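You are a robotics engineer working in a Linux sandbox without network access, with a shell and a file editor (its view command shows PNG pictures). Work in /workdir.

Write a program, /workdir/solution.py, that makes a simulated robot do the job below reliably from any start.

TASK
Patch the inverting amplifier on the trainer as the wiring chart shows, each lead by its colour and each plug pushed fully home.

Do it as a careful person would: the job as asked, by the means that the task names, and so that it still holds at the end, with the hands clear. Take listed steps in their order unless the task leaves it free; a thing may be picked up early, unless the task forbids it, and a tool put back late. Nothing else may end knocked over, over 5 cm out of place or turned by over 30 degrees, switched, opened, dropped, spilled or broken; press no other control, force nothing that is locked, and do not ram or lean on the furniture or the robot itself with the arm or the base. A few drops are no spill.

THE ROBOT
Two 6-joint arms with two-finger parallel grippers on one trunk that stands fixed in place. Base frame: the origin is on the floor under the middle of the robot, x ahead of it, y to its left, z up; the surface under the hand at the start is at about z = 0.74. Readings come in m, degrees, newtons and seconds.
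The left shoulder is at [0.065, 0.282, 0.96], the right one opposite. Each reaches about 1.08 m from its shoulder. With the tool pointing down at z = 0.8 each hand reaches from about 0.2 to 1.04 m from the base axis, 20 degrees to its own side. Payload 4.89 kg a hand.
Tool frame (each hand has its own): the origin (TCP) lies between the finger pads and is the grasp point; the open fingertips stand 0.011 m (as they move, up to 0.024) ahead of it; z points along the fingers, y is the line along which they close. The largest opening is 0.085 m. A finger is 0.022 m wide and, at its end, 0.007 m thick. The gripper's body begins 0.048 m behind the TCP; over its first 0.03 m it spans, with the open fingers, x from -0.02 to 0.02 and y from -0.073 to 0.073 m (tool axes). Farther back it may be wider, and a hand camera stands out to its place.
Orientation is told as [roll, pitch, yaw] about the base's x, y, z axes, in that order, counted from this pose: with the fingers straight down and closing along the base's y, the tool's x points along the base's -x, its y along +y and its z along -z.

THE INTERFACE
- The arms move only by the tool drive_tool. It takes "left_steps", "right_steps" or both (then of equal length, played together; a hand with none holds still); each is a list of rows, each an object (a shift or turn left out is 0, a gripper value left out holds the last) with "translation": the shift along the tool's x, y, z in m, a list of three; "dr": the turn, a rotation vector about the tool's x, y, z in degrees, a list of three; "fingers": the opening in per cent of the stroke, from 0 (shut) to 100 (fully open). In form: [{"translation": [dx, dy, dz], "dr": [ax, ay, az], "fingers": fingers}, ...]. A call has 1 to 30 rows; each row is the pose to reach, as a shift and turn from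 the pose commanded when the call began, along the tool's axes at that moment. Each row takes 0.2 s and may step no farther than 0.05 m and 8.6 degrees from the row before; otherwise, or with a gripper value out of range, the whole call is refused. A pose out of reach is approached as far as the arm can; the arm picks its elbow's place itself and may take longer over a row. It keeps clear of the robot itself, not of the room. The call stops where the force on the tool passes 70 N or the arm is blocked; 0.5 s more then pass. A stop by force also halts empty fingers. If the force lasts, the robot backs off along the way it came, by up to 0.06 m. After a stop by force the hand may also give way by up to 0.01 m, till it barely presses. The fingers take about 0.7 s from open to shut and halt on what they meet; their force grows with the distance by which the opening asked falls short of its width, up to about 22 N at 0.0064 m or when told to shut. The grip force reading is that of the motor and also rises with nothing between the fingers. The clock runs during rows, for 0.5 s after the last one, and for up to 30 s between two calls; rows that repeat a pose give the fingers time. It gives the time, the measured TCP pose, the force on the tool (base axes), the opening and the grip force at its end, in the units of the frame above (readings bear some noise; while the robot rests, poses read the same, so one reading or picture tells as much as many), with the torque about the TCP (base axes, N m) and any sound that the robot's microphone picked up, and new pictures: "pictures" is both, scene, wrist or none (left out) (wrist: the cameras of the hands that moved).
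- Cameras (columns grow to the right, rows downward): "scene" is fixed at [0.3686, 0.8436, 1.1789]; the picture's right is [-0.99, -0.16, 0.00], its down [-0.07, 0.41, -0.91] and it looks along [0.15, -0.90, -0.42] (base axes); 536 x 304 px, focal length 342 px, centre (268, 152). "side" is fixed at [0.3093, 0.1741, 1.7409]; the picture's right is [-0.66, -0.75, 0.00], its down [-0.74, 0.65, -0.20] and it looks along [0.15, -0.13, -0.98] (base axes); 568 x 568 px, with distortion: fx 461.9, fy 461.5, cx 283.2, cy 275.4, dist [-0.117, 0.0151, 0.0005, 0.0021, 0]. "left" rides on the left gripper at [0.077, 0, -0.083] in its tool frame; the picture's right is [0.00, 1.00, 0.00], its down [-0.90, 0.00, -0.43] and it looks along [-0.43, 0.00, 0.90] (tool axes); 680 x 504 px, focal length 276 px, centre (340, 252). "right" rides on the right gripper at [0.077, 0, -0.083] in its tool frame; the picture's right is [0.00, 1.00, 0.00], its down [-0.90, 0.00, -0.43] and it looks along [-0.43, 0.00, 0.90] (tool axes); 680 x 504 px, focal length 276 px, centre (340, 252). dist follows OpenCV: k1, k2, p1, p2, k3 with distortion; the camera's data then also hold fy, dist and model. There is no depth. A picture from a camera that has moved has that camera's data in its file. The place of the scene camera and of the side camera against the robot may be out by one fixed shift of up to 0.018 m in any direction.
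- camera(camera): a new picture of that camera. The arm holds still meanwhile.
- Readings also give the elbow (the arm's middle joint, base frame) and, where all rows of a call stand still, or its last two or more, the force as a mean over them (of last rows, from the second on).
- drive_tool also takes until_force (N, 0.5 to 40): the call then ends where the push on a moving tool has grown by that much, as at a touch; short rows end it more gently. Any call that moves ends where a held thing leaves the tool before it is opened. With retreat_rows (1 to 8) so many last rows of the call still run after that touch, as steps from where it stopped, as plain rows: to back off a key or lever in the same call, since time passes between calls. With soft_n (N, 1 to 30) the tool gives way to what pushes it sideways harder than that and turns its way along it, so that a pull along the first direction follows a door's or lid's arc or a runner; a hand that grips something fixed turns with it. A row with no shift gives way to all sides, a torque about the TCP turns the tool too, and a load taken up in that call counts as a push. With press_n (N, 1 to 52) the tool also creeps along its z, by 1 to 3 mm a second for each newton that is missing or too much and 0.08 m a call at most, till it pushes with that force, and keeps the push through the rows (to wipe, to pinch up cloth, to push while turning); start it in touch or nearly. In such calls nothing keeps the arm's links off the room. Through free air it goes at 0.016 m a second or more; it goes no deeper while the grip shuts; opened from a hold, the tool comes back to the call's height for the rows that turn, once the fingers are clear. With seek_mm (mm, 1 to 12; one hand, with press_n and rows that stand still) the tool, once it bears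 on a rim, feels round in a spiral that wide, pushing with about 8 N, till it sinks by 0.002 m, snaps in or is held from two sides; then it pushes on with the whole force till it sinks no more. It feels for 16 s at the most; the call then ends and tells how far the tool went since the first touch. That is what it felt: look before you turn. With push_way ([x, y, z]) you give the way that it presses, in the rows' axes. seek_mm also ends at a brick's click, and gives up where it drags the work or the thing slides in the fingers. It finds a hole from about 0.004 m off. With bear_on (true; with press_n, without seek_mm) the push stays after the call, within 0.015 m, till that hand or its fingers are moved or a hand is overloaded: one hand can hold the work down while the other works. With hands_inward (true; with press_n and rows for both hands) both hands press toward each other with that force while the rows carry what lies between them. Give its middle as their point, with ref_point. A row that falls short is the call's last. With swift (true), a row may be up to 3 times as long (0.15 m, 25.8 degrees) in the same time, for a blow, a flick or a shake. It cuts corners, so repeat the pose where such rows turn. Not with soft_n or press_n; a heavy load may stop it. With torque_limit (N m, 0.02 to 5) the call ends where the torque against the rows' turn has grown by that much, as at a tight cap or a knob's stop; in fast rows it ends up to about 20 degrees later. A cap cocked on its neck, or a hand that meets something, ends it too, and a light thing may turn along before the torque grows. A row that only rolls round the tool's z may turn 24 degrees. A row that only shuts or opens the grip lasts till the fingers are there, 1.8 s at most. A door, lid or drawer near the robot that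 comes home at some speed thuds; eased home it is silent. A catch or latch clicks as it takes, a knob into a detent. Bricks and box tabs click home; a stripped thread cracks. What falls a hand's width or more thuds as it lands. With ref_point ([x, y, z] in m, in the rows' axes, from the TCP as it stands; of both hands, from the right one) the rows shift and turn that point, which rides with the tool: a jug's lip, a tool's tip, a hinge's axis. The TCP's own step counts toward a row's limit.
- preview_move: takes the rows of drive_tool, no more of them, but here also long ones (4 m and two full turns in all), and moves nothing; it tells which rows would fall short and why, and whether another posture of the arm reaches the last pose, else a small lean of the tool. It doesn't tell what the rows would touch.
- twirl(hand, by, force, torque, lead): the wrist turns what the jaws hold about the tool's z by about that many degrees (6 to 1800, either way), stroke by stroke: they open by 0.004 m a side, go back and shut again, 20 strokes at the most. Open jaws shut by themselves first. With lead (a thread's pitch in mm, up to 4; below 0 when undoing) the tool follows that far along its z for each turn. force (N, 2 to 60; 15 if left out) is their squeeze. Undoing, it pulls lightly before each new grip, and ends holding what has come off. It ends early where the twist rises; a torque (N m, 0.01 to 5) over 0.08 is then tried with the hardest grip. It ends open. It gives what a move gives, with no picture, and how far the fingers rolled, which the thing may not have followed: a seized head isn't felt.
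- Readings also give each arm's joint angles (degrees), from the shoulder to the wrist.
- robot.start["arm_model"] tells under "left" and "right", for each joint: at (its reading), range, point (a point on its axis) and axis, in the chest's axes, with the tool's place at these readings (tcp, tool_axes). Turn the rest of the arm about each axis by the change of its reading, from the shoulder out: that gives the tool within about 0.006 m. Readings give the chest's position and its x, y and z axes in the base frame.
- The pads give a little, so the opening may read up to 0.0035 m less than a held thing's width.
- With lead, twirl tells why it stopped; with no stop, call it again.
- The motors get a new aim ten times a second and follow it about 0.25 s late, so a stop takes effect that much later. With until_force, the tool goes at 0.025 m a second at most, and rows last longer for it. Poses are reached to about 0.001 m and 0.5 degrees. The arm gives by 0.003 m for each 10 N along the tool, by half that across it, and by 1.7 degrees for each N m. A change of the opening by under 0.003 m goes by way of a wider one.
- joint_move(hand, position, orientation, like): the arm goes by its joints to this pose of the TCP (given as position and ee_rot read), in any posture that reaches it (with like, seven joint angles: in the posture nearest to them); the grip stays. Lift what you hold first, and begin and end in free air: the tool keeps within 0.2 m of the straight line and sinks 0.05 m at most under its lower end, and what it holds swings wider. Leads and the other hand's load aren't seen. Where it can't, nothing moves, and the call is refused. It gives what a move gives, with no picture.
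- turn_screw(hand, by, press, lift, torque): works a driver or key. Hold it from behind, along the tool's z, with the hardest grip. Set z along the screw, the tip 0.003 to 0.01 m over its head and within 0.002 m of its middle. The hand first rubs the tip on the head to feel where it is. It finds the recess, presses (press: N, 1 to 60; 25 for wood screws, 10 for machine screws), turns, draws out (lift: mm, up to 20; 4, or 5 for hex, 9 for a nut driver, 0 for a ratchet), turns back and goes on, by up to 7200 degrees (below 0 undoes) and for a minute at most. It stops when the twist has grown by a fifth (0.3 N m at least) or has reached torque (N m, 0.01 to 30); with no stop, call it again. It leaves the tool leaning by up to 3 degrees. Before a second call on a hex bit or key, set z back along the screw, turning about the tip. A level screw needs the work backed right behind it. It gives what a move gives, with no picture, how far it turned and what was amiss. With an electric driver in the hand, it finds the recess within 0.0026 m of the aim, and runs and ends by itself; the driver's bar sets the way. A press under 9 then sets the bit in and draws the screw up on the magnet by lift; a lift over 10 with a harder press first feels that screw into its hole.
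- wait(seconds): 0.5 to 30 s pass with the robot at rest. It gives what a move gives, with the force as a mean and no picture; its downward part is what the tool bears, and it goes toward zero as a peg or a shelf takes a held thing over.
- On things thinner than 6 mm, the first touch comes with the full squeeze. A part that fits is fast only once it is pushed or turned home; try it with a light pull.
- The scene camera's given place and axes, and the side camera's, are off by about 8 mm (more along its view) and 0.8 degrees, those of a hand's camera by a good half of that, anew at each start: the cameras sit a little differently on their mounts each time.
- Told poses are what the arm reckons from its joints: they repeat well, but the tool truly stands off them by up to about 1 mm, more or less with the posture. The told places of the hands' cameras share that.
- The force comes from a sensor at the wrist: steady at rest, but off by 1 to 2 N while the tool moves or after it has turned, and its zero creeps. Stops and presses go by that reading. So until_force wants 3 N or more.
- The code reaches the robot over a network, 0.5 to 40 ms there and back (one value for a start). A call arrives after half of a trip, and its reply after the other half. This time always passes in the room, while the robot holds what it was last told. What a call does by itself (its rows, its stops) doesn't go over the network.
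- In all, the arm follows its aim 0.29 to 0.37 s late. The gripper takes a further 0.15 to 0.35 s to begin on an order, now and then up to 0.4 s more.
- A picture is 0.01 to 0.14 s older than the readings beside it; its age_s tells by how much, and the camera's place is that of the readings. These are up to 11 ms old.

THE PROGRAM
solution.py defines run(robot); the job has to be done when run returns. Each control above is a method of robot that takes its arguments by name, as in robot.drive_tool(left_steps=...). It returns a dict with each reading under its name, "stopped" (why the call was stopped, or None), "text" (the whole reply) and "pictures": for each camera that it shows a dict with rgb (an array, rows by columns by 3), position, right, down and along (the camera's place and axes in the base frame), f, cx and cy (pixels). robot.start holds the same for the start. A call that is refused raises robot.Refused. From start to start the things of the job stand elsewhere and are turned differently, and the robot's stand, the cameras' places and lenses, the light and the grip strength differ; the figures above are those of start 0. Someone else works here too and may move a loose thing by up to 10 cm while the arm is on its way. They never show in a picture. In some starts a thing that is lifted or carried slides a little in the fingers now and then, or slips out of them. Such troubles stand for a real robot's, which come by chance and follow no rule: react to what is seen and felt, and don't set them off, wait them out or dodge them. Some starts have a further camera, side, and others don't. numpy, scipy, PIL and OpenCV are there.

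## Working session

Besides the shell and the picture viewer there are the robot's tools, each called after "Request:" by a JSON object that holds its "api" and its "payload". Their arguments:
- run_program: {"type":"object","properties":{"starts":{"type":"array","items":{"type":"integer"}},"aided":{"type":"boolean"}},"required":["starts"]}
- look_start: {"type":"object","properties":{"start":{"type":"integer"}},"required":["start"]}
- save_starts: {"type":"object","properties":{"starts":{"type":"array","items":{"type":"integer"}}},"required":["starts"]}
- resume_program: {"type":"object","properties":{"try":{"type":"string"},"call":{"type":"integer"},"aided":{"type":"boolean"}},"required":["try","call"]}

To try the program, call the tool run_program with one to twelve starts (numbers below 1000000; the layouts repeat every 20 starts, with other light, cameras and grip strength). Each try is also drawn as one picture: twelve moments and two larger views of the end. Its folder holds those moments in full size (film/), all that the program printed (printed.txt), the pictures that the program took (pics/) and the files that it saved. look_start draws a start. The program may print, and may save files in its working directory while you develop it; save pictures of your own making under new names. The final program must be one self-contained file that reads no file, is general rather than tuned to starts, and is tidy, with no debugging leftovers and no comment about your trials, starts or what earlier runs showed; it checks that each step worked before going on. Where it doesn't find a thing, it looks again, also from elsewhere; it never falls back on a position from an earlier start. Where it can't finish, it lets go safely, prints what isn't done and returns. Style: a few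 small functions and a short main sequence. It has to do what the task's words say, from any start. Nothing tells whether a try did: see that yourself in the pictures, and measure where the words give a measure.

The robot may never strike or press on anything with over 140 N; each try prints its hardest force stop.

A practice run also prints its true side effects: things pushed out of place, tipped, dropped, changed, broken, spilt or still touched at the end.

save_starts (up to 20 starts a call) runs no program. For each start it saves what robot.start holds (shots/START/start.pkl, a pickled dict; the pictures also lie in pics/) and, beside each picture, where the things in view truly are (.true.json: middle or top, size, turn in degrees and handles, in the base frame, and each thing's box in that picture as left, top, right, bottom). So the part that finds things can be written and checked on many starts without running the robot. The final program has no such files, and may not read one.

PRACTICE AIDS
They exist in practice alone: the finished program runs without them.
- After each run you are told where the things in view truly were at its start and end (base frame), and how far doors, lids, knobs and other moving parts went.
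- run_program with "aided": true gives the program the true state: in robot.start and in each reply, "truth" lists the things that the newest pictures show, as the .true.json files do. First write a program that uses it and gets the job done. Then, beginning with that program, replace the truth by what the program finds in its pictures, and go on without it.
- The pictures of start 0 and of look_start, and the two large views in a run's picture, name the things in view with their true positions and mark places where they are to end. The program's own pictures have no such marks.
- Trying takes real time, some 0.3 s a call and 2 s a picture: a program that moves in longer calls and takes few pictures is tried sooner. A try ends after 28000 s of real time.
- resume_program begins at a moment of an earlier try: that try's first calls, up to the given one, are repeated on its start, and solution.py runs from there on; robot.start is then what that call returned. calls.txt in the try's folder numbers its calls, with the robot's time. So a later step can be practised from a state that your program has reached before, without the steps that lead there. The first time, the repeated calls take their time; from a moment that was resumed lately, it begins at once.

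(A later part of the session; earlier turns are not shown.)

```bash
cd /workdir && cat src/50_job.py | head -420
```

```text
# ---------------------------------------------------------------- the state of the job

class Job:
    """What is known of the bench, and how far the work has come."""

    def __init__(self, arms):
        self.arms = arms
        self.panel = calibrate(arms, spot_trainer(arms))
        self.table = self.panel.at[2] - TRAINER_SIZE[2]
        self.chart, self.wiring = read_chart(arms, self.panel)
        self.held = {}
        self.missed = []
        self.patched = []

    def socket(self, colour, hand):
        """Where a hand's plug of this colour belongs."""
        return self.panel.world(self.wiring[colour][hand])

    def room(self, poses):
        """How far the arms keep from each other and the things on the bench; far below zero if out of reach."""
        bodies = [arm_balls(hand, pose) for hand, pose in poses.items()]
        if any(balls is None for balls in bodies):
            return -1.0
        posts = [(*(self.socket(colour, hand) + UP * height), 0.006)
                 for colour, hand, height in product(self.patched, SIDE, (0.01, 0.03, 0.045))]
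        gaps = []
        if len(bodies) == 2:
            gaps += [ball_gap(*bodies) - 0.005, ball_gap(*(balls[balls[:, 3] > 0.045] for balls in bodies)) - 0.02]
        for balls in bodies:
            gaps += [(balls[6:, 2] - balls[6:, 3]).min() - self.table + 0.01,
                     box_gap(balls, self.panel, *TRAINER_BOX),
                     box_gap(balls, self.chart, *CHART_BOX) - 0.015,
                     box_gap(balls, Frame(np.zeros(3), np.eye(3)), *STAND_BOX),
                     ball_gap(balls, np.array(posts)) if posts else 1.0]
        return min(gaps)

    def check_hold(self):
        """Note a plug that has left the fingers."""
        lost = [hand for hand in self.held if self.arms.width(hand) < 1.5 * MM]
        for hand in lost:
            del self.held[hand]
        return not lost

    def misses(self, plug):
        """How often picking up has failed at this plug's place."""
        return sum(np.linalg.norm(place - plug.middle) < 0.01 for place in self.missed)

    def surest_hand(self):
        self.check_hold()
        if not self.held:
            raise Trouble("the lead has slipped out of the fingers")
        return min(self.held, key=lambda hand: self.held[hand].doubt)

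    def distrust(self, hand):
        self.held[hand] = replace(self.held[hand], doubt=1.0)

    def track_trainer(self, views):
        """Bring the trainer's frame up to date; it is trouble if it has been moved."""
        before = self.panel
        panel = refit_panel(views, before)
        if panel is None:
            count, rough = max((find_layout(view, before) for view in views), key=lambda found: found[0])
            panel = refit_panel(views, rough, 7 * MM) if count > 3.5 else None
        if panel is None:
            raise Trouble("the sockets are not to be seen")
        self.panel = panel
        if abs(panel.world(LAYOUT) - before.world(LAYOUT)).max() > 8 * MM:
            raise Trouble("the trainer has moved")


def read_chart(arms, panel):
    """The chart's frame, and for each colour the places on the trainer of its left and its right plug."""
    for hand, y, slant in (("right", 0.03, 48), ("right", -0.1, 48), ("left", 0.15, 48), ("left", 0.03, 58)):
        guess = Frame(panel.at + [0.29, y, CHART_HEIGHT - TRAINER_SIZE[2]], turn("y", -CHART_LEAN))
        arms.move({OTHER[hand]: rest_pose(OTHER[hand])})
        view = arms.look_from(hand, viewpoint(guess.at, 0, slant, 0.34))
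        count, chart = find_layout(view, guess, CHART_SCALE, range(-40, 41))
        wiring = chart_wiring(view, chart)
        if count > 9 and wiring:
            return chart, {colour: dict(zip(SIDE, ends[np.argsort(-ends[:, 1])])) for colour, ends in wiring.items()}
    raise Trouble("the chart cannot be read")


def span_frame(left, right):
    """The frame between two sockets: y toward the left one, x away from the robot, where the slack is laid."""
    return Frame((left + right) / 2, turn("z", heading_of(left - right) - 90))


def patching_order(wiring):
    """The chart's order, but a lead waits while its slack would cover a socket that is still needed."""
    waiting, order = list(wiring), []

    def covered(colour):
        x, y, _ = span_frame(**wiring[colour]).local([wiring[other][hand] for other in waiting for hand in SIDE]).T
        return np.sum((x > 0.01) & (x < 0.12) & (abs(y) < 0.07))

    while waiting:
        order.append(min(waiting, key=covered))
        waiting.remove(order[-1])
    return order


# ---------------------------------------------------------------- picking up the first plug

def crowding(view, plug):
    """The share of the ground beside a lying plug, where the fingers go, that is taken by something else."""
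    along, across = np.meshgrid(np.arange(-24, 11, 2), [*range(-20, -9), *range(10, 21)])
    rgb = view.sample(view.rgb, plug.middle + MM * (along[..., None] * plug.pin + across[..., None] * np.cross(UP, plug.pin)))
    return np.mean(abs(rgb / (np.median(rgb, axis=(0, 1)) + 1) - 1).max(axis=2) > 0.3)


def survey(job, colour):
    """Look over the bench, from further places if need be; give the lead's lying plugs with their crowding."""
    arms = job.arms
    for (x, y, z), heading, slant, distance, limit in SURVEYS:
        spots = {hand: job.panel.at + [x, side * y, z + BODY_THICK / 2] for hand, side in SIDE.items()}
        arms.approach({hand: viewpoint(spots[hand], side * heading, slant, distance) for hand, side in SIDE.items()},
                      fingers=NARROW)
        found = {}
        for hand in SIDE:
            view = arms.look(hand)
            plugs = find_plugs([view], colour, spots[hand], np.array([0.38, 0.26, 0]), True)
            found |= {plug: crowding(view, plug) for plug in plugs if job.misses(plug) < 2}
        plugs = sorted(found, key=lambda plug: plug.doubt)
        if plugs and plugs[0].doubt < limit:
            mates = [plug for plug in plugs if plug.doubt < plugs[0].doubt + 0.12
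                     and 0.01 < np.linalg.norm(plug.middle - plugs[0].middle) < 0.37]
            return {plug: found[plug] for plug in plugs[:1] + mates[:1]}
    job.missed = []
    raise Trouble("the lead is not to be seen")


def table_grip(plug, lean):
    """The tool pose that takes a lying plug with the fingers at this angle to it; below zero, from the pin's end."""
    ahead = plug.pin * np.sign(lean)
    behind = 2 * FINGER_HALF * np.sin(np.radians(abs(lean))) + 5 * MM - BODY_HALF
    corner = plug.middle - ahead * behind - UP * (BODY_THICK / 2 - 1.2 * MM)
    return tool_pose(corner, heading_of(-ahead), abs(lean) - 90, point=[-FINGER_HALF, 0, FINGERTIP])


def close_up(plug, lean):
    """The tool pose for a last look at a lying plug."""
    return viewpoint(plug.middle, heading_of(-plug.pin * lean), max(abs(lean) - 80, -20), 0.2)


def choose_pick(job, plugs):
    """The hand, plug and lean to begin with.

    A lead keeps the bend that it lay in, so this choice decides to which side its slack will fall.
    """
    def room(hand, plug, lean):
        poses = [table_grip(plug, lean).shifted(UP * height) for height in (0, 0.1, 0.25)] + [close_up(plug, lean)]
        return min(job.room({hand: pose, OTHER[hand]: rest_pose(OTHER[hand])}) for pose in poses)

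    def merit(option):
        hand, plug, lean = option
        falls_away = sum(np.cross(plug.pin, other.middle - plug.middle)[2] for other in plugs) * SIDE[hand] > 0
        across = SIDE[hand] * (plug.middle[1] - job.panel.at[1]) < 0
        return 600 * min(room(*option), 0.012) + 4 * falls_away - PICK_LEANS[lean] \
            - 2 * across - 4 * job.misses(plug) - 15 * plugs[plug] - 10 * max(plug.doubt, 0.18)

    best = max(product(SIDE, plugs, PICK_LEANS), key=merit)
    if room(*best) < -5 * MM:
        raise Trouble("no hand can get at the lead")
    return best


def close_on(job, hand, plug, widest):
    """Shut the fingers on a plug and note how it sits in them."""
    arms = job.arms
    arms.grip(hand, 0)
    if not 8 * MM < arms.width(hand) < widest:
        arms.grip(hand, NARROW)
        raise Trouble("the fingers did not get the plug")
    pose = arms.pose(hand)
    job.held[hand] = Plug(pose.local(plug.middle) * [1, 0, 1], unit(plug.pin @ pose.axes * [1, 0, 1]))
    if abs(job.held[hand].lean - LEAN) > 3:
        job.distrust(hand)


def pick_up(job, colour):
    """Take one of the lead's plugs off the table."""
    arms = job.arms
    hand, seen, lean = choose_pick(job, survey(job, colour))
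    arms.approach({OTHER[hand]: rest_pose(OTHER[hand])})
    view = arms.look_from(hand, close_up(seen, lean).shifted(UP * 0.15), close_up(seen, lean))
    job.missed.append(seen.middle)
    plugs = find_plugs([view], colour, seen.middle, np.array([0.008, 0.008, 0]), True)
    plug = next((each for each in plugs if each.pin @ seen.pin > 0.9), None)
    if plug is None:
        raise Trouble("the plug is no longer where it was seen")
    pose = table_grip(plug, lean)
    arms.move({hand: pose.shifted(UP * 0.05)}, {hand: pose.shifted(UP * 0.02)})
    if not arms.feel({hand: pose.at - arms.pose(hand).at}, 5):
        if arms.pose(hand).at[2] > pose.at[2] + (4.5 if job.misses(seen) > 1 else 1.2) * MM:
            raise Trouble("the fingers came down on something")
        arms.move({hand: arms.pose(hand).shifted(UP * 0.7 * MM)})
    close_on(job, hand, plug, 12.5 * MM)
    job.missed.pop()
    arms.move({hand: pose.shifted(UP * 0.02)}, {hand: pose.shifted(UP * 0.1 - plug.pin * 0.02)}, step=0.015)


# ---------------------------------------------------------------- taking the second plug in the air

def facing(hand):
    return -SIDE[hand] * 80


def meeting_pose(spot, hand, height, back, held=WELL_HELD, pitch=LEAN):
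    """The pose that holds a plug above the spot and back from it, with its cable toward the other hand."""
    place = spot + UP * height - level(facing(hand)) * back
    if held.lean < 0:
        return tool_pose(place, wrap(facing(hand) + 180), -pitch, point=held.middle)
    return tool_pose(place, facing(hand), pitch, point=held.middle)


def standby(spot, hand):
    return viewpoint(spot, facing(hand) * 0.6, 42, 0.33)


def holding_up(spot, hand, held):
    """The pose that lets the far plug hang at the spot; a plug that is to be taken anew is spared a sharp bend."""
    if not held.doubt:
        return meeting_pose(spot, hand, HANG, 0.04)
    return meeting_pose(spot, hand, HANG + 0.04 * (1 - held.pin[2]), 0.05, held, 0)


def holding_down(spot, hand, held):
    """The pose that holds a plug nearly as it will hang, with slack left in its cable."""
    pitch = np.clip(abs(held.lean), 20, 55)
    tilt = np.radians(abs(held.lean) - pitch)
    return meeting_pose(spot, hand, 0.025 + 0.05 * (1 - np.cos(tilt)), 0.04 * np.sin(tilt), held, pitch)


def meeting_spot(job, first):
    """A place over the table beside the trainer where either hand can take a plug that hangs from the other."""
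    side = np.sign(job.arms.pose(first).at[1] - job.panel.at[1])
    ideal = job.panel.at + [0.03, side * 0.3, 0.14]

    def room(spot, upper):
        lower = OTHER[upper]
        high = holding_up(spot, upper, job.held.get(upper, WELL_HELD)).shifted(UP * 0.02)
        lows = (standby(spot, lower), meeting_pose(spot, lower, 0, -0.03),
                holding_down(spot, lower, job.held.get(lower, WELL_HELD)))
        return min(job.room({upper: high, lower: low}) for low in lows)

    return max((ideal + [x, y, 0] for x, y in product(np.arange(-0.15, 0.16, 0.03), repeat=2)),
               key=lambda spot: sum(10 * min(0.02, room(spot, hand)) for hand in SIDE) - np.linalg.norm(spot - ideal))


def hang_out(job, hand, spot):
    """Hold the lead up by this hand's plug alone, so that the other plug hangs at the spot."""
    arms = job.arms
    other = OTHER[hand]
    high = holding_up(spot, hand, job.held[hand])
    if other in job.held:
        held = job.held[other]
        low = holding_down(spot, other, held)
        passing = {hand: meeting_pose(spot, hand, HANG / 2, 0.07, job.held[hand]),
                   other: meeting_pose(spot, other, HANG / 2, 0.07, held, abs(tool_angles(low)[1]))}
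        arms.move(passing, {hand: high, other: low}, step=0.025)
        arms.grip(other, WIDE)
        del job.held[other]
        arms.approach({other: low.shifted(UP * 0.03 - level(facing(other)) * 0.08)}, step=0.015)
    else:
        pose = arms.pose(hand)
        is_over_trainer = (abs(job.panel.local(pose.at)) < TRAINER_SIZE / 2)[:2].all()
        lack = job.table + LIFT + 0.1 * is_over_trainer - pose.at[2]
        arms.approach({hand: pose.shifted(UP * max(lack, 0))}, step=0.015)
        arms.approach({hand: high, other: standby(spot, other)}, step=0.02)


def lookouts(job, hand, spot, slant):
    """A row of poses round the spot, as far as may be with the bare table behind it."""
    poses = []
    for heading in -SIDE[hand] * np.arange(-40, 81, 10):
        pose = viewpoint(spot, heading, slant, 0.27)
        beyond = spot + np.outer(np.arange(0, 0.3, 0.02), unit(spot - pose.world(CAMERA_AT)))
        is_clear = box_gap(np.pad(beyond, ((0, 0), (0, 1))), job.panel, *TRAINER_BOX) > 0.035
        if job.room({hand: pose, OTHER[hand]: job.arms.pose(OTHER[hand])}) > 0 and (is_clear or len(poses) < 6):
            poses = poses[-7:] + [pose]
    return poses


def spot_hanging(job, hand, colour, spot):
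    """View the hanging plug from three sides, till the views agree that it is at rest."""
    arms = job.arms
    arms.grip(hand, NARROW)
    for slant, limit in ((42, 0.14), (47, 0.17), (38, 0.2), (50, 0.26)):
        poses = lookouts(job, hand, spot, slant)
        if len(poses) < 4:
            continue
        arms.wait(2)
        middle = poses[len(poses) // 2]
        views = [arms.look_from(hand, middle, pose) for pose in (poses[0], poses[-1])] + [arms.look(OTHER[hand])]
        if not job.check_hold():
            raise Trouble("the lead has slipped out of the fingers")
        plugs = find_plugs(views, colour, spot, np.array([0.07, 0.07, 0.08]), False)
        if plugs and plugs[0].doubt < limit:
            return plugs[0]
    put_down(job)
    raise Trouble("no plug is seen hanging free")


def hanging_grip(plug, heading):
    """The tool pose that takes a hanging plug, as nearly as may be in the way that it is held for plugging in."""
    across = unit(np.cross(plug.pin, np.cross(level(heading + 90), plug.pin)))
    axes = np.column_stack([plug.pin, across, np.cross(across, plug.pin)]) @ np.array([HELD_PIN, [0, 1, 0], HELD_FACE])
    pitch = np.degrees(np.arctan2(axes[:, 2] @ level(heading), -axes[2, 2]))
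    axes = axes @ turn("y", pitch - np.clip(pitch, 15, 60))
    is_exact = 15 < pitch < 60
    return Frame(plug.middle - axes @ (HELD_MIDDLE if is_exact else [0, 0, 15 * MM]), axes)


def take_hanging(job, hand, plug):
    """Shut the fingers on a hanging plug; if they get it by its edges, once more from another side."""
    arms = job.arms
    poses = {offset: hanging_grip(plug, facing(hand) + SIDE[hand] * offset) for offset in (0, 20, -20, 40, -40, 60)}

    def merit(offset):
        room = min(job.room({hand: poses[offset].nudged(HELD_FACE * back), OTHER[hand]: arms.pose(OTHER[hand])})
                   for back in (0, 0.05))
        return min(room, 0.012) - 2e-4 * max(abs(tool_angles(poses[offset])[2]), 15)

    first = max(poses, key=merit)
    before = poses[first].nudged(HELD_FACE * 0.05)
    arms.approach({hand: between(arms.pose(hand), before, 0.5).nudged(HELD_FACE * 0.02)}, {hand: before}, fingers=WIDE)
    arms.move({hand: poses[first]}, step=0.015)
    close_on(job, hand, plug, 16 * MM)
    second = max((offset for offset in poses if abs(offset - first) == 40), key=merit)
    if arms.width(hand) > 12.5 * MM and merit(second) > -0.005:
        del job.held[hand]
        arms.grip(hand, WIDE)
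        arms.move({hand: poses[second]})
        close_on(job, hand, plug, 16 * MM)


def take_both_plugs(job, colour):
    """Pass the lead from hand to hand till each has a plug in a known grip."""
    spot = meeting_spot(job, job.surest_hand())
    for _ in range(5):
        if len(job.held) == 2 and not any(plug.doubt for plug in job.held.values()):
            return
        holder = job.surest_hand()
        hang_out(job, holder, spot)
        take_hanging(job, OTHER[holder], spot_hanging(job, OTHER[holder], colour, spot))
    raise Trouble("the plugs keep slipping")


# ---------------------------------------------------------------- plugging in

def upright(held, place, heading):
    """The tool pose that stands a held plug upright with its tip at a place."""
    return tool_pose(place, heading, held.lean, point=held.tip)


def over_sockets(job, colour, headings, height):
    """The tool poses that stand the hands' plugs with their tips this high over their sockets."""
    return {hand: upright(job.held.get(hand, WELL_HELD), job.socket(colour, hand) + UP * height, heading)
            for hand, heading in headings.items()}


def socket_headings(job, colour):
    """Each hand's heading at its socket: toward the other plug and somewhat toward the slack."""
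    slack = heading_of(job.socket(colour, "left") - job.socket(colour, "right")) - 90

    def headings(offsets):
        return {hand: slack - SIDE[hand] * (90 - offset) for hand, offset in zip(SIDE, offsets)}

    def stations(offsets):
        return [over_sockets(job, colour, headings(offsets), height) for height in (HOVER, -PIN_LENGTH)]

    def merit(offsets):
        return min(0.013, *map(job.room, stations(offsets))) - 2e-6 * sum((offset - 35) ** 2 for offset in offsets)

    for offsets in sorted(product(range(-50, 101, 10), repeat=2), key=merit, reverse=True)[:20]:
        log('room', merit(offsets), offsets)
        if merit(offsets) > -0.012 and job.arms.reaches(*stations(offsets)):
            return headings(offsets)
    raise Trouble("the hands have no room at the sockets")


def carry_over(job, colour, headings):
    """Bring both plugs over their sockets and lower them together."""
    arms = job.arms
    high = over_sockets(job, colour, headings, HOVER)
    apart = 0.2 * abs(arms.pose("left").at[2] - arms.pose("right").at[2])
    arms.move({hand: between(arms.pose(hand), high[hand], 0.5).shifted([0, side * apart, apart])
               for hand, side in SIDE.items()}, high, step=0.02)
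    job.track_trainer([arms.look(hand) for hand in SIDE])
    shape(job, colour, 'high')
    low = over_sockets(job, colour, headings, 0.025)
    if not arms.feel({hand: low[hand].at - arms.pose(hand).at for hand in SIDE}, 8) or not job.check_hold():
        raise Trouble("the plugs did not come down to the sockets")


def press(arms, hand):
    """Bear down hard on a held plug and ease off again; tell if a snap was heard, and if it stayed down."""
    start, free = arms.pose(hand).at[2], arms.force(hand)[2]
    snapped, push, given = False, 0.0, 0.0
    while push < 19 and given < 0.016:
        shift = (24 - push) / STIFFNESS
        arms.play({hand: [arms.pose(hand).shifted(-UP * shift)] * 3})
        snapped, push, given = snapped or arms.heard("snap"), arms.force(hand)[2] - free, given + shift
    pressed = arms.pose(hand)
    arms.play({hand: [pressed.shifted(UP * (given - start + pressed.at[2]))] * 3})
    log('spring %.1f sank %.1f push %.0f rest %.1f' % ((arms.pose(hand).at[2] - pressed.at[2]) * 1000, (start - pressed.at[2]) * 1000, push, arms.force(hand)[2] - free))
    return snapped, push > 12 and arms.pose(hand).at[2] < pressed.at[2] + 0.9 * MM


def push_home(job, colour, hand, heading):
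    """Feel for the socket under a held plug and press it in; it is home if it snaps in and stays down."""
    arms = job.arms
    start = arms.pose(hand)
    arms.play({hand: [start] * 2}, press_n=16, seek_mm=6, push_way=(-UP @ start.axes).tolist())
    snapped = arms.heard("snap")
    if arms.pose(hand).at[2] > start.at[2] - 12 * MM and not snapped:
        return False
    snapped_late, stayed = press(arms, hand)
    if not (snapped or snapped_late):
```

```bash
cd /workdir && sed -n 420,600p src/50_job.py; cat src/40_room.py; cat dev/debug.py; cat lg.sh cl.sh
```

```text
    if not (snapped or snapped_late):
        return False
    home = upright(WELL_HELD, job.socket(colour, hand) - UP * PIN_LENGTH, heading)
    log('low %.1f' % ((home.at[2] - arms.pose(hand).at[2]) * 1000))
    if arms.pose(hand).at[2] < home.at[2] - 3.5 * MM:
        # The plug has slid so far back that the fingertips may have taken the push.
        arms.grip(hand, NARROW)
        take_standing(job, colour, hand, home)
        _, stayed = press(arms, hand)
    return stayed


def take_standing(job, colour, hand, pose):
    """Bring the open fingers to this pose and shut them on the plug that stands in its socket."""
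    job.held.pop(hand, None)
    job.arms.feel({hand: pose.at - job.arms.pose(hand).at}, 6)
    close_on(job, hand, Plug(job.socket(colour, hand) + UP * BODY_HALF, -UP), 16 * MM)


def insert(job, colour, hand, heading):
    """Plug in one hand's plug; if it won't go home, sweep any cable off the socket with its pin and try again."""
    arms = job.arms
    for needs_sweep in (False, True):
        job.track_trainer([arms.look(each) for each in SIDE])
        pose = upright(job.held[hand], job.socket(colour, hand) + UP * 4 * MM, heading)
        if needs_sweep:
            spiral = [level(angle) * min(angle / 360, 1) * 0.014 - UP * 3 * MM for angle in range(0, 721, 30)]
            arms.move(*({hand: pose.shifted(shift)} for shift in spiral), step=0.01)
        arms.move({hand: pose}, step=0.01)
        if not job.check_hold():
            raise Trouble("a plug has slipped out of the fingers")
        if push_home(job, colour, hand, heading):
            return
        arms.feel({hand: UP * (pose.at[2] + 0.02 - arms.pose(hand).at[2])}, 30)
        if not job.check_hold():
            raise Trouble("a plug has slipped out of the fingers")
    job.distrust(hand)
    raise Trouble("a plug does not go home")


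# ---------------------------------------------------------------- letting go

def work_free(job, hand):
    """Lift an empty hand; where a loop holds it back, ease off and slip out to the side."""
    arms = job.arms
    for attempt in range(8):
        low = arms.pose(hand)
        if low.at[2] > job.table + CLEAR - 0.01 or arms.feel({hand: UP * (job.table + CLEAR - low.at[2])}, 4):
            return
        pose, force, torque = arms.pose(hand), arms.force(hand), arms.torque(hand)
        arms.feel({hand: -UP * np.clip(pose.at[2] - job.panel.at[2] - 0.06, 0.005, 0.035)}, 8)
        hook = np.cross(force - arms.force(hand), torque - arms.torque(hand))
        log('hook', force - arms.force(hand), hook @ pose.axes / np.sum((force - arms.force(hand)) ** 2))
        away = heading_of(pose.axes[:, 1] * -np.sign(hook @ pose.axes[:, 1]))
        arms.feel({hand: level(away + (0, 0, 90, -90)[attempt % 4]) * 0.05}, 4)
    raise Trouble("a hand is caught in the leads")


def rise(job):
    """Lift both hands clear of everything on the bench."""
    arms = job.arms
    lacks = {hand: job.table + CLEAR - arms.pose(hand).at[2] for hand in SIDE}
    shifts = {hand: UP * lack for hand, lack in lacks.items() if lack > 0.01}
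    if shifts and not arms.feel(shifts, 20 if job.held else 4):
        for hand in shifts.keys() - job.held.keys():
            work_free(job, hand)
    job.check_hold()


def withdraw(job):
    """Let go of the seated plugs and draw the hands out from among the loops without pulling at any."""
    arms = job.arms
    start = {hand: arms.pose(hand) for hand in SIDE}
    arms.play({hand: [start[hand]] * 3 for hand in SIDE}, NARROW)
    job.held = {}
    if not arms.feel({hand: -0.18 * start[hand].axes[:, 2] for hand in SIDE}, 4):
        arms.move({hand: between(arms.pose(hand), start[hand], 0.2) for hand in SIDE})
    rise(job)


def put_down(job):
    """Lay the held lead on the table beside the trainer."""
    arms = job.arms
    hand = job.surest_hand()
    spot = meeting_spot(job, hand)
    hang_out(job, hand, spot)
    arms.approach({OTHER[hand]: rest_pose(OTHER[hand])})
    pose = arms.pose(hand)
    arms.approach({hand: pose.shifted([0.08, 0, job.table + 0.12 - pose.at[2]])}, step=0.015)
    arms.feel({hand: UP * (job.table + 0.04 - arms.pose(hand).at[2])}, 4)
    arms.grip(hand, WIDE)
    job.held = {}
    rise(job)


# ---------------------------------------------------------------- the job

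def patch(job, colour):
    if not job.held:
        pick_up(job, colour)
    take_both_plugs(job, colour)
    headings = socket_headings(job, colour)
    carry_over(job, colour, headings)
    for hand in SIDE:
        insert(job, colour, hand, headings[hand])
    job.patched.append(colour)
    withdraw(job)


def keep_trying(job, colour):
    """Patch a lead, taking up again after trouble; end with both hands empty and clear."""
    for attempt in range(8):
        try:
            rise(job)
            if job.held and attempt in (3, 6, 7):
                put_down(job)
            if colour not in job.patched and attempt < 6:
                patch(job, colour)
            return
        except Trouble as trouble:
            log('TROUBLE', colour, trouble)
            if attempt >= MAXTRY: raise RuntimeError('gave up')


def leads_in_place(job):
    """Look at the trainer from several sides; give the leads whose plugs are both seen standing in their sockets."""
    arms = job.arms
    views = []
    for hand, side in SIDE.items():
        arms.approach({OTHER[hand]: rest_pose(OTHER[hand])})
        views += [arms.look_from(hand, viewpoint(job.panel.at, side * heading, slant, 0.34))
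                  for heading, slant in ((60, -25), (-20, 32))]
    shares = {(colour, hand): max(standing_share(view, colour, job.socket(colour, hand)) for view in views)
              for colour, hand in product(job.patched, SIDE)}
    log('shares', min(shares.values(), default=0))
    return [colour for colour in job.patched if min(shares[colour, hand] for hand in SIDE) > 0.45]


def run(robot):
    job = Job(Arms(robot))
    _JOB.append(job)
    for colour in patching_order(job.wiring):
        if colour in ONLY:
            keep_trying(job, colour)
    done = leads_in_place(job)
    job.arms.approach({hand: rest_pose(hand) for hand in SIDE})
    for colour in ONLY:
        if colour not in done:
            print(f"Not done: the {colour} lead is not patched.")
# ---------------------------------------------------------------- room for the arms

def arm_balls(hand, pose):
    """Balls (x, y, z, radius) that fill a hand and its arm at a pose; None if it is out of easy reach."""
    side = SIDE[hand]
    shoulder = np.array([0.06, side * 0.42, 0.96])
    knuckle = pose.world([0, 0, -0.242])
    radius = np.linalg.norm((knuckle - shoulder)[:2])
    if radius < 0.2:
        return None
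    swing = heading_of(knuckle - shoulder) + side * np.degrees(np.arcsin(0.134 / radius))
    across = level(swing + 90)
    link = np.cross(pose.axes[:, 2], across)
    inner = knuckle - 0.1 * unit(link)
    wrist = inner + side * 0.134 * across
    reach = np.linalg.norm(wrist - shoulder)
    is_wound_up = unit(link) @ pose.axes[:, 0] > 0.95 or abs(tool_angles(pose)[0] - swing) > 170
    is_folded = reach < 0.19 and np.linalg.norm((wrist - shoulder)[:2]) < 0.155
    if is_folded or reach > 0.795 or np.linalg.norm(link) < 0.35 or is_wound_up:
        return None
    line = (wrist - shoulder) / reach
    foot = (reach ** 2 + 0.425 ** 2 - 0.392 ** 2) / (2 * reach)
    elbow = shoulder + foot * line + np.sqrt(0.425 ** 2 - foot ** 2) * np.cross(line, across)
    forearm = [(*point, 0.05) for point in np.linspace(wrist, elbow, 6)]
    upper_arm = [(*point, 0.06) for point in np.linspace(elbow, shoulder, 5) - side * 0.134 * across]
    return np.vstack([np.column_stack([pose.world(HAND_BALLS[:, :3]), HAND_BALLS[:, 3]]),
                      [(*inner, 0.062), (*wrist, 0.062), (*shoulder, 0.07)], forearm, upper_arm])


def box_gap(balls, frame, low, high):
    points = frame.local(balls[:, :3])
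    return (np.linalg.norm(points - np.clip(points, low, high), axis=1) - balls[:, 3]).min()


def ball_gap(some, others):
    return (np.linalg.norm(some[:, None, :3] - others[:, :3], axis=2) - some[:, 3:] - others[:, 3]).min()




# ======================= development wrapper
import pickle as _pk, time as _tm, traceback as _tb, functools as _ft
np.set_printoptions(precision=4, suppress=True, linewidth=200)
_LOG = open('log.txt', 'w'); _V = []; _N = [0]; _STACK = []; _NOTES = []; _JOB = []
def log(*a): print(f'[{_N[0]}]', *a, file=_LOG, flush=True)
class _Spy:
    def __init__(s, r): s._r = r; s.start = r.start; s.Refused = r.Refused
    def __getattr__(s, n):
        f = getattr(s._r, n)
        def g(**k):
            if _JOB: _STATE[_N[0]] = _pk.dumps(_snapshot(_JOB[0]))
            r = f(**k); _N[0] += 1
            if n == 'preview_move' and 'fall short' in r['text']: log('  PREVIEW', r['text'][:200].replace('\n', ' '))
            if n == 'drive_tool':
                ex = {a: b for a, b in r.items() if not a.startswith(('left_', 'right_', 'chest', 'left joints', 'right joints')) and a not in ('stopped', 'text', 'clock', 'pictures', 'truth')}
                log('  drive t%.0f' % r['clock'], ' | '.join(f"{h[0]} {r[h+'_position']} F{r[h+'_force']} w{r[h+'_grip_width']}" for h in SIDE if h + '_steps' in k),
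                    {a: b for a, b in k.items() if 'steps' not in a and a != 'push_way'} or '', (r['stopped'] or '').replace('; the commanded pose is now the measured one', ''), {a: b for a, b in ex.items() if not a.startswith('stopped')} or '')
            if 'truth' in r and n == 'camera': _NOTES.append(('truth', len(_V), r['truth']))
            if 'truth' in r and _JOB: _inhand(r)
            return r
        return g
_LAST = {}; _STATE = {}
def _snapshot(j):
    return dict(panel=(j.panel.at.tolist(), j.panel.axes.tolist()), chart=(j.chart.at.tolist(), j.chart.axes.tolist()), table=float(j.table), wiring={c: {h: p.tolist() for h, p in e.items()} for c, e in j.wiring.items()},
                held={h: (p.middle.tolist(), p.pin.tolist(), float(p.doubt)) for h, p in j.held.items()}, patched=list(j.patched), mount={h: v.tolist() for h, v in j.arms.mount_error.items()}, white={h: v.tolist() for h, v in j.arms.white.items()})
def restore(robot, d):
    j = Job.__new__(Job); j.arms = Arms(robot); A = np.array
    j.panel = Frame(*map(A, d['panel'])); j.chart = Frame(*map(A, d['chart'])); j.table = d['table']; j.wiring = {c: {h: A(p) for h, p in e.items()} for c, e in d['wiring'].items()}
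    j.held = {h: Plug(A(p[0]), A(p[1]), p[2]) for h, p in d['held'].items()}; j.patched = d['patched']; j.missed = []
    j.arms.mount_error = {h: A(v) for h, v in d['mount'].items()}; j.arms.white = {h: A(v) for h, v in d['white'].items()}
    j.arms.wait(0.5); _JOB.append(j); return j
def _inhand(r):
    job = _JOB[0]
    for h, held in job.held.items():
        rd = r if h + '_position' in r else job.arms.reading
        pose = Frame(np.array(rd[h + '_position']), turn('xyz', *rd[h + '_ee_rot']) @ FINGERS_DOWN)
        T = r['truth'] if isinstance(r['truth'], list) else [t for v in r['truth'].values() for t in v]
        c = [pose.local(np.array(t['centre'])) - held.middle - held.pin * 0.003 for t in T if 'plug' in t['name'] and 'centre' in t]
        c = [x for x in c if np.linalg.norm(x) < 0.03]
        if c:
            d = min(c, key=np.linalg.norm) * 1000
            d = np.array([d @ held.pin, d[1], d @ np.cross([0, 1, 0], held.pin)])
            if h not in _LAST or _LAST[h][0] is not held or np.linalg.norm(_LAST[h][1] - d) > 1.8:
                log('  INHAND', h, 'new' if h not in _LAST or _LAST[h][0] is not held else 'CHANGE', 'ax/lat/face', np.round(d, 1)); _LAST[h] = (held, d)
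def shape(job, colour, tag):
    span = span_frame(*(job.socket(colour, h) for h in SIDE))
    mid = sum(job.arms.pose(h).world(job.held[h].middle) for h in SIDE) / 2
    for t in _NOTES[-1][2] if _NOTES else []:
        if t['name'] == colour + ' patch lead':
            log('SHAPE', colour, np.round((np.array(t['centre']) - mid) @ span.axes * 1000), 'top', round((t['top_z'] - mid[2]) * 1000))
def overview(job):
    job.arms.move({'left': viewpoint(job.panel.at, 0, 15, 0.32), 'right': rest_pose('right')})
    _STACK.append('done'); job.arms.look('left'); _STACK.pop()
_look = Arms.look
def _look2(self, hand):
    v = _look(self, hand); v.n = len(_V)
    _V.append(dict(hand=hand, at=v.eye.at, axes=v.eye.axes, f=v.focal, c=v.centre, tag='/'.join(_STACK), call=_N[0],
                   white=getattr(self, 'white', {}).get(hand), poses={h: (self.pose(h).at, self.pose(h).axes) for h in SIDE}, width={h: self.width(h) for h in SIDE}))
    log('  pic', v.n, hand); return v
Arms.look = _look2
def _short(x):
    if isinstance(x, Frame): return f'F({x.at} z{np.round(x.axes[:,2],2)} h{heading_of(x.axes[:,0]):.1f})'
    if isinstance(x, Plug): return f'P({x.middle} {np.round(x.pin,3)} d{x.doubt:.2f})'
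    if isinstance(x, View): return f'V{getattr(x,"n","")}'
    if isinstance(x, (list, tuple)): return '[' + ', '.join(map(_short, x)) + ']'
    if isinstance(x, dict): return '{' + ', '.join(f'{_short(k)}: {_short(v)}' for k, v in x.items()) + '}'
    if isinstance(x, (float, np.floating)): return '%.4g' % x
    if isinstance(x, (str, int, bool, np.bool_, np.ndarray, type(None))): return str(x)
    return '.'
def _trace(owner, name):
    f = owner[name] if isinstance(owner, dict) else getattr(owner, name)
    @_ft.wraps(f)
    def g(*a, **k):
        log('>', name, _short(a)); _STACK.append(name + ''.join(':' + x for x in a if isinstance(x, str) and x not in SIDE)); t = _tm.process_time()
        try:
            r = f(*a, **k); log('<', name, _short(r), 'cpu%.1f' % (_tm.process_time() - t)); return r
        except Exception as e:
            log('! ', name, repr(e)); raise
        finally: _STACK.pop()
    if isinstance(owner, dict): owner[name] = g
    else: setattr(owner, name, g)
for _n in TRACE:
    if '.' in _n:
        if _n.split('.')[0] in globals() and hasattr(globals()[_n.split('.')[0]], _n.split('.')[1]): _trace(globals()[_n.split('.')[0]], _n.split('.')[1])
    elif _n in globals(): _trace(globals(), _n)
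_run = run
def run(robot):
    t = _tm.time()
    try: _run(_Spy(robot))
    except Exception: log(_tb.format_exc()); print(_tb.format_exc().splitlines()[-1])
    finally:
        if _JOB: _NOTES.append(('job', -1, dict(at=_JOB[0].panel.at, axes=_JOB[0].panel.axes, wiring=_JOB[0].wiring, chart=(_JOB[0].chart.at, _JOB[0].chart.axes))))
        log('real %.0f cpu %.0f' % (_tm.time() - t, _tm.process_time())); _pk.dump((_V, _NOTES), open('views.pkl', 'wb')); _pk.dump(_STATE, open('state.pkl', 'wb'))
#!/bin/bash
# lg.sh RUN PATTERN [width]
grep -E "$2" /workdir/runs/$1/log.txt | cut -c1-${3:-170} | sed 's/  */ /g; s/\[ /[/g; s/ cpu[0-9.]*//'
#!/bin/bash
# cl.sh RUN FROM TO [width]: log lines of a range of calls
awk -F'[][]' -v a=$2 -v b=$3 '$2>=a && $2<=b' /workdir/runs/$1/log.txt | grep -vE "refit_panel|> push|< push|None cpu" | sed 's/stopped in row . (.* hand)://; s/the \(left\|right\) tool went since the first touch//; s/it sank and bears again, or is held from two sides/sank/; s/  */ /g; s/drive //; s/the force on the tool changed by as much as was asked; the commanded pose now lies on the row.s line, as far along as the tool got/FORCE/' | cut -c1-${4:-260}
```

```bash
cd /workdir && cat src/20_panel.py src/30_plugs.py; cat dev/plan.py dev/fake.py dev/ed.py
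```

```text
# ---------------------------------------------------------------- finding the trainer

def disc_match(image, radius):
    """How much each pixel's surroundings look like a dark disc of this radius in pixels."""
    half = round(radius * 1.35)
    x, y = np.mgrid[-half:half + 1, -half:half + 1]
    disc = np.clip(np.hypot(x, y) - radius, -1, 1).astype(np.float32)
    return np.pad(cv2.matchTemplate(image, disc, cv2.TM_CCOEFF_NORMED), half)


def find_layout(view, plane, scale=1.0, turns=range(-60, 61)):
    """Search for the pattern of the sockets on a plane that may be shifted and turned on the table.

    Gives about how many of them were matched, and the pattern's frame.
    """
    match = disc_match(view.flat(view.dimmest, plane, 0.4, MM), RING_RADIUS / MM)
    peaks = np.argwhere((match > 0.55) & (match == cv2.dilate(match, np.ones((9, 9)))))
    rays = plane.world(np.pad(peaks - 400, ((0, 0), (0, 1))) * MM) - view.eye.at
    pattern = scale * LAYOUT @ plane.axes.T
    drops = plane.at[2] + pattern[:, 2:] - view.eye.at[2]
    dots = view.eye.at + rays[:, None] / np.minimum(rays[:, None, 2:], -MM) * drops
    best = (0.0, plane)
    for angle in turns if len(peaks) else ():
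        middles = (dots - pattern @ turn("z", angle).T).reshape(-1, 3)
        gaps, near = KDTree(middles).query(middles, len(LAYOUT))
        weights = np.exp(-(gaps / (6 * MM)) ** 2)
        i = weights.sum(axis=1).argmax()
        if weights[i].sum() > best[0]:
            middle = np.average(middles[near[i]], axis=0, weights=weights[i])
            best = (weights[i].sum(), Frame(middle, turn("z", angle) @ plane.axes))
    return best


def find_ring(view, plane, slack):
    """The middle of the socket ring within slack of a frame's origin, or None."""
    step = 0.25 * MM
    reach = RING_RADIUS * 1.4 + slack
    grey = view.dimmest
    match = disc_match(view.flat(grey, plane, reach, step), RING_RADIUS / step)
    if match.max() < 0.55:
        return None
    cell = np.array(np.unravel_index(match.argmax(), match.shape)) - len(match) // 2
    plane = plane.nudged(np.append(cell * step, 0))
    spokes = np.array([level(a) for a in np.arange(0, 360, 7.5)])
    radii = np.linspace(RING_RADIUS - 2.2 * MM, RING_RADIUS + 2.2 * MM, 45)
    profiles = view.sample(grey, plane.world(spokes[:, None] * radii[:, None]))
    inner = profiles[:, :6].mean(axis=1, keepdims=True)
    rise = np.maximum(profiles[:, -6:].mean(axis=1, keepdims=True) - inner, 1.0)
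    edge = radii[-1] - np.clip((profiles - inner) / rise, 0, 1).mean(axis=1) * np.ptp(radii)
    clean = (rise[:, 0] > 12) & (abs(rise[:, 0] / np.median(rise) - 1) < 0.25)
    terms = spokes + UP
    for limit in (0.8 * MM, 0.5 * MM, 0.4 * MM):
        if clean.sum() < 30:
            return None
        circle = np.linalg.lstsq(terms[clean], edge[clean], rcond=None)[0]
        clean &= abs(terms @ circle - edge) < limit
    return plane.world([circle[0], circle[1], 0])


def find_rings(view, panel, slack):
    """The sockets that a view shows clearly: their places on the panel and their pixels."""
    places, pixels = [], []
    for place in LAYOUT:
        middle = find_ring(view, panel.nudged(place), slack)
        if middle is not None:
            places.append(place)
            pixels.append(view.pixels(middle))
    return np.reshape(places, (-1, 3)), np.reshape(pixels, (-1, 2))


def rest_pose(hand):
    return tool_pose([0.55, SIDE[hand] * 0.52, 1.15], 0, 0)


def spot_trainer(arms):
    """A first, rough frame of the trainer's face."""
    for hand, x, y in (("left", 0.48, 0.15), ("right", 0.48, -0.1), ("left", 0.6, 0.3), ("right", 0.6, -0.3)):
        arms.move({hand: tool_pose([x, y, 1.06], 0, -10), OTHER[hand]: rest_pose(OTHER[hand])}, fingers=NARROW)
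        plane = Frame(np.array([x + 0.03, y / 2, TABLE_GUESS + TRAINER_SIZE[2]]), np.eye(3))
        count, panel = find_layout(arms.look(hand), plane)
        if count > 8:
            return panel
    raise Trouble("the trainer is not to be seen")


def calibrate(arms, panel):
    """View the sockets from all round to learn how the cameras sit; give the face's exact frame."""
    sightings = []
    for hand, side in SIDE.items():
        arms.move({OTHER[hand]: rest_pose(OTHER[hand])})
        for heading, slant, distance in ((70, -25, 0.22), (60, 10, 0.21), (0, -5, 0.30), (0, 5, 0.17), (0, 40, 0.20),
                                         (-50, 42, 0.20), (-95, 30, 0.21), (-95, -10, 0.23)):
            pose = viewpoint(panel.at, side * heading, slant, distance)
            if arm_balls(hand, pose) is None:
                continue
            view = arms.look_from(hand, pose)
            count, seen = find_layout(view, panel, turns=range(-6, 7))
            if count > 5:
                sightings.append((view, *find_rings(view, seen, 7 * MM)))

    def unpack(x):
        return panel.nudged(x[:3], x[3] * UP), {"left": x[4:10], "right": x[10:]}

    def misfit(x):
        face, errors = unpack(x)
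        misses = [replace(view, eye=view.eye.nudged(*np.split(errors[view.hand], 2))).pixels(face.world(places)) - pixels
                  for view, places, pixels in sightings]
        return np.append(np.concatenate(misses), x[4:] * 50)

    fit = least_squares(misfit, np.zeros(16), loss="soft_l1", f_scale=0.5, x_scale=MM)
    if len(sightings) < 8 or np.percentile(abs(fit.fun), 90) > 2.0:
        raise Trouble("the pictures of the trainer do not agree")
    panel, arms.mount_error = unpack(fit.x)
    for view, _, _ in sightings:
        face = np.median(view.flat(view.rgb, panel, 0.05, 2 * MM), axis=(0, 1))
        arms.white[view.hand] = face / face[1]
    return panel


def refit_panel(views, panel, slack=4 * MM):
    """The face's frame as these views show it, or None if too few sockets are near their places."""
    sightings = [(view, *find_rings(view, panel, slack)) for view in views]
    if sum(len(places) for _, places, _ in sightings) < 2:
        return None

    def misfit(x):
        face = panel.nudged(x[:3], x[3] * UP)
        misses = [view.pixels(face.world(places)) - pixels for view, places, pixels in sightings]
        return np.append(np.concatenate(misses), x * [200, 200, 800, 100])

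    x = least_squares(misfit, np.zeros(4), loss="soft_l1", f_scale=0.7, x_scale=MM).x
    return panel.nudged(x[:3], x[3] * UP)


# ---------------------------------------------------------------- colours, chart and plugs

def colour_mask(view, colour):
    """How much of each pixel, from 0 to 1, has a lead's colour."""
    hue, saturation, value = cv2.split(cv2.cvtColor(cv2.GaussianBlur(view.rgb, None, 0.6), cv2.COLOR_RGB2HSV))
    if HUES[colour] is None:
        ground = cv2.morphologyEx(cv2.medianBlur(view.dimmest, 5), cv2.MORPH_OPEN, np.ones((9, 9)))
        ground = cv2.morphologyEx(ground, cv2.MORPH_CLOSE, np.ones((35, 35)))
        return np.clip((0.82 - value / (ground + 1)) / 0.3, 0, 1) * np.clip((0.45 - saturation) / 0.15, 0, 1)
    wanted, leeway = HUES[colour]
    likeness = np.clip((leeway - abs(wrap(hue - wanted))) / 5, 0, 1)
    return likeness * np.clip((saturation - 0.15) / 0.35, 0, 1) * np.clip((saturation * value - 6) / 10, 0, 1)


def chart_wiring(view, chart):
    """For each colour the two sockets that the chart marks with a solid dot of it, or None if in doubt."""
    rings = np.array([[level(a) * radius for a in range(0, 360, 45)] for radius in (0.7 * MM, 4 * MM)])
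    spots = chart.world(CHART_SCALE * LAYOUT[:, None] + rings.reshape(-1, 3))
    core, rim = view.sample(view.rgb.max(axis=2), spots).reshape(-1, 2, 8).mean(axis=2).T
    wiring = {}
    for colour in HUES:
        painted = view.sample(colour_mask(view, colour), spots).mean(axis=1) > 0.7
        solid = (core > 0.85 * rim) | (HUES[colour] is None)
        wiring[colour] = LAYOUT[painted & solid]
    return wiring if all(len(ends) == 2 for ends in wiring.values()) and view.shows(spots).all() else None


def glint_mask(view):
    """How much each pixel, from 0 to 1, looks like a part of a thin, bright pin."""
    grey = cv2.GaussianBlur(view.dimmest, None, 0.6)
    return np.clip((grey / (cv2.morphologyEx(grey, cv2.MORPH_OPEN, np.ones((9, 9))) + 5) - 1) / 0.35, 0, 1)


def outline_misfit(view, masks, middles, pins, step):
    """The differences between what a view shows round supposed plugs and what it should show there."""
    along, across = np.meshgrid(np.arange(-36, 36.1, step), np.arange(-12, 12.1, step), indexing="ij")
    along, across = along.ravel(), across.ravel()
    sight = middles - view.eye.at
    normals = np.cross(pins, unit(sight)) + 1e-9
    sine = np.maximum(np.linalg.norm(normals, axis=-1, keepdims=True), 0.25)
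    points = middles[:, None] + MM * (along[:, None] * pins[:, None] + across[:, None] * unit(normals)[:, None])
    blur = np.linalg.norm(sight, axis=-1, keepdims=True) / view.focal / MM
    bulge = 4 * np.sqrt(np.maximum(1 - sine ** 2, 0))
    body = np.minimum(5.9 - abs(across), (BODY_HALF / MM - abs(along)) * sine + bulge)
    tail = np.interp(along, [-24, -22, -13, 0, 1], [1.9, 2.7, 3.6, 3.6, -9]) - abs(across)
    metal = np.minimum(np.minimum(1.8 - abs(across), 14.5 - abs(along - 14.5)), -body)
    outlines = [0.5 + 0.5 * np.tanh(depth / blur) for depth in (np.maximum(body, tail), metal)]
    weights = [np.where(metal > -1, 0.4, np.where(np.maximum(body, tail) < -1, 0.45, 1.0)), 2.0 * (metal > -4) * (body < 0)]
    misses = [np.where(view.shows(points), view.sample(mask, points) - outline, hidden * outline) * weight
              for mask, outline, weight, hidden in zip(masks, outlines, weights, (0.6, 1.0))]
    return np.concatenate(misses, axis=-1) / np.linalg.norm(outlines[0], axis=-1, keepdims=True)


def plug_misfit(views, masks, middles, pins, step):
    """For each supposed plug the differences in all views; their squares sum to about 1 where nothing is seen."""
    parts = [outline_misfit(view, mask, middles, pins, step) for view, mask in zip(views, masks)]
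    return np.concatenate(parts, axis=-1) / np.sqrt(len(views))


@dataclass(frozen=True, eq=False)
class Plug:
    """The middle of a plug's body, the way its pin points, and how badly the pictures fit that."""
    middle: np.ndarray
    pin: np.ndarray
    doubt: float = 0.0

    @property
    def tip(self):
        return self.middle + self.pin * (BODY_HALF + PIN_LENGTH)

    @property
    def lean(self):
        """For a plug told in a tool's frame, the angle from the fingers to its pin."""
        return np.degrees(np.arctan2(self.pin[0], self.pin[2]))


WELL_HELD = Plug(HELD_MIDDLE, HELD_PIN)


def fit_plug(views, masks, guess, lying=False):
    """Fit a plug's outline to the views; a lying plug keeps its height and stays level."""
    free = np.array([1, 1, not lying])

    def unpack(x):
        return guess.middle + (x[:3] - 10) * free * MM, unit(guess.pin + (x[3:] - 10) * free * 0.05)

    def misfit(x):
        middle, pin = unpack(x)
        return np.append(plug_misfit(views, masks, middle[None], pin[None], 1.0), (x - 10) * 0.003)

    fit = least_squares(misfit, np.full(6, 10.0), diff_step=0.03, jac="3-point", ftol=1e-3, max_nfev=15)
    return Plug(*unpack(fit.x), 2 * fit.cost)


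def likely_spots(views, masks, low, high, count):
    """The places in a box where all views show a thick patch of the colour."""
    grid = np.stack(np.meshgrid(*(np.arange(a, b + MM, 4 * MM) for a, b in zip(low, high)), indexing="ij"), axis=-1)
    points = grid.reshape(len(grid), -1, 3)
    least, witnesses = 1.0, 0
    for view, (mask, *_) in zip(views, masks):
        spread = 5 * MM * view.focal / np.linalg.norm((low + high) / 2 - view.eye.at)
        shown = view.shows(points)
        least = np.minimum(least, np.where(shown, view.sample(cv2.GaussianBlur(mask, None, spread), points), 0.55))
        witnesses = witnesses + shown
    keep = (least > 0.42) & (witnesses >= min(2, len(views)))
    points, spots = points[keep][np.argsort(-least[keep])], []
    while len(points) and len(spots) < count:
        spots.append(points[0])
        points = points[np.linalg.norm(points - points[0], axis=1) > 18 * MM]
    return spots


def find_plugs(views, colour, middle, reach, lying):
    """The plugs of a colour that lie level, or else hang, within reach of a place; the surest first."""
    # A black plug on the table is told from its shadow by its bright pin.
    masks = [[colour_mask(view, colour)] + [glint_mask(view)] * (lying and HUES[colour] is None) for view in views]
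    pins = np.array([level(a) for a in range(0, 360, 10)])
    shifts = np.array(list(product(range(-6, 7, 3), range(-6, 7, 3), [0]))) * MM
    if not lying:
        pins = unit(np.vstack([-UP, *(pins[::3] - UP * dip for dip in (2.5, 1, 0.3, -0.3))]))

    def best_guess(middles):
        middles, ways = np.swapaxes(list(product(middles, pins)), 0, 1)
        doubts = (plug_misfit(views, masks, middles, ways, 2.0) ** 2).sum(axis=1)
        return Plug(middles[doubts.argmin()], ways[doubts.argmin()], doubts.min())

    fits = [fit_plug(views, masks, best_guess(spot + shifts), lying)
            for spot in likely_spots(views, masks, middle - reach, middle + reach, 30) if best_guess([spot]).doubt < 0.95]
    plugs = []
    for fit in sorted(fits, key=lambda plug: plug.doubt):
        is_new = all(np.linalg.norm(fit.middle - plug.middle) > 10 * MM for plug in plugs)
        if fit.doubt < 0.35 and is_new:
            plugs.append(fit)
    return plugs


def standing_share(view, colour, socket):
    """How much of the place that a plug takes up over a socket has its colour."""
    sideways = unit(np.cross(socket - view.eye.at, UP))
    heights, offsets = np.meshgrid(np.arange(10, 33, 2), np.arange(-3, 4))
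    points = socket + MM * (heights[..., None] * UP + offsets[..., None] * sideways)
    return np.mean(view.sample(colour_mask(view, colour), points) * view.shows(points))


import sys,re,json; sys.path.insert(0,'/workdir/dev'); from fake import *
tools.log=lambda *a: None
class A:
    def reaches(s,*a): return True
    def pose(s,h): return s.p
done=set()
for d in sorted(glob.glob('runs/0*'),reverse=True):
    s=int(d.split('start')[1])%20
    if s in done or not os.path.exists(d+'/log.txt'): continue
    L=open(d+'/log.txt').read()
    m=re.search(r'< read_chart \[F\(\[([^\]]*)\] z\[[^\]]*\] h([-\d.]*)',L); n=re.search(r'< calibrate F\(\[([^\]]*)\] z\[[^\]]*\] h([-\d.]*)',L)
    if not(m and n): continue
    done.add(s); c=np.array(m.group(1).split(),float); p=np.array(n.group(1).split(),float)
    job=fake(p[0],p[1],float(n.group(2)),c[0],c[1],float(m.group(2))); job.arms=A(); o=[]
    for c in patching_order(job.wiring):
        m=re.search(r'> pick_up \[., %s\].*?> choose_pick ([^\n]*)'%c,L,re.S); t=''
        pl={Plug(np.array(a.split(),float),np.array(b.split(),float),0.05):0 for a,b in re.findall(r'P\(\[([^\]]*)\] \[([^\]]*)\]',m.group(1))} if m else {}
        if pl:
            h,q,l=choose_pick(job,pl); fa=sum(np.cross(q.pin,x.middle-q.middle)[2] for x in pl)*SIDE[h]>0
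            pose=job.arms.p=table_grip(q,l); job.held={h:Plug(pose.local(q.middle),q.pin@pose.axes,float(l!=LEAN))}
            if l!=LEAN or not fa: t=f'{h[0]}{l:.0f}'+('' if fa else '!')+str(((meeting_spot(job,h)-job.panel.at)[:2]*100).round().astype(int))
        job.held={}
        try:
            H=socket_headings(job,c); rm=min(job.room(over_sockets(job,c,H,z)) for z in (HOVER,-PIN_LENGTH))
            if c=='yellow' or rm<0.008: t+=f"({H['left']:.0f},{H['right']:.0f};{rm*1000:.0f})"
        except Trouble: t+='NOROOM'
        if t: o.append(c[:3]+':'+t)
        job.patched.append(c)
    print(s,job.panel.at[:2].round(2),*o)
import sys,time; sys.path.insert(0,'/workdir/dev')
import tools
from tools import *
tools.log=print
W={'red':['+12 V','V+'],'blue':['-12 V','V-'],'black':['0 V','IN+'],'yellow':['SINE','A'],'green':['B','IN- 1'],'orange':['C','IN- 2'],'purple':['D','OUT']}
def fake(px,py,yaw,cx,cy,cyaw):
    job=Job.__new__(Job); job.panel=Frame(np.array([px,py,.79]),turn('z',yaw)); job.table=.74; job.chart=Frame(np.array([cx,cy,.858]),turn('z',cyaw)@turn('y',-60)); job.held={}; job.missed=[]; job.patched=[]
    job.wiring={c:dict(zip(SIDE,sorted([np.array([*SOCKETS[n],0])*MM for n in e],key=lambda p:-p[1]))) for c,e in W.items()}
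    return job
if __name__=='__main__':
    job=fake(.4205,.1351,-7,.7646,.3079,-8)
    print(patching_order(job.wiring))
    t=time.time(); print(meeting_spot(job,np.array([.5,.5,0])),meeting_spot(job,np.array([.5,-.5,0])),time.time()-t)
    for c in patching_order(job.wiring):
        t=time.time(); print(c,socket_headings(job,c),time.time()-t); job.patched.append(c)
class Ed:
    def __init__(s,f): s.f='/workdir/src/'+f; s.s=open(s.f).read()
    def put(s,start,end,new):
        a=s.s.index(start); b=s.s.index(end,a+1) if end else len(s.s); s.s=s.s[:a]+new+s.s[b:]; s.save()
    def rep(s,a,b):
        assert a in s.s,a; s.s=s.s.replace(a,b); s.save()
    def save(s): open(s.f,'w').write(s.s)
```

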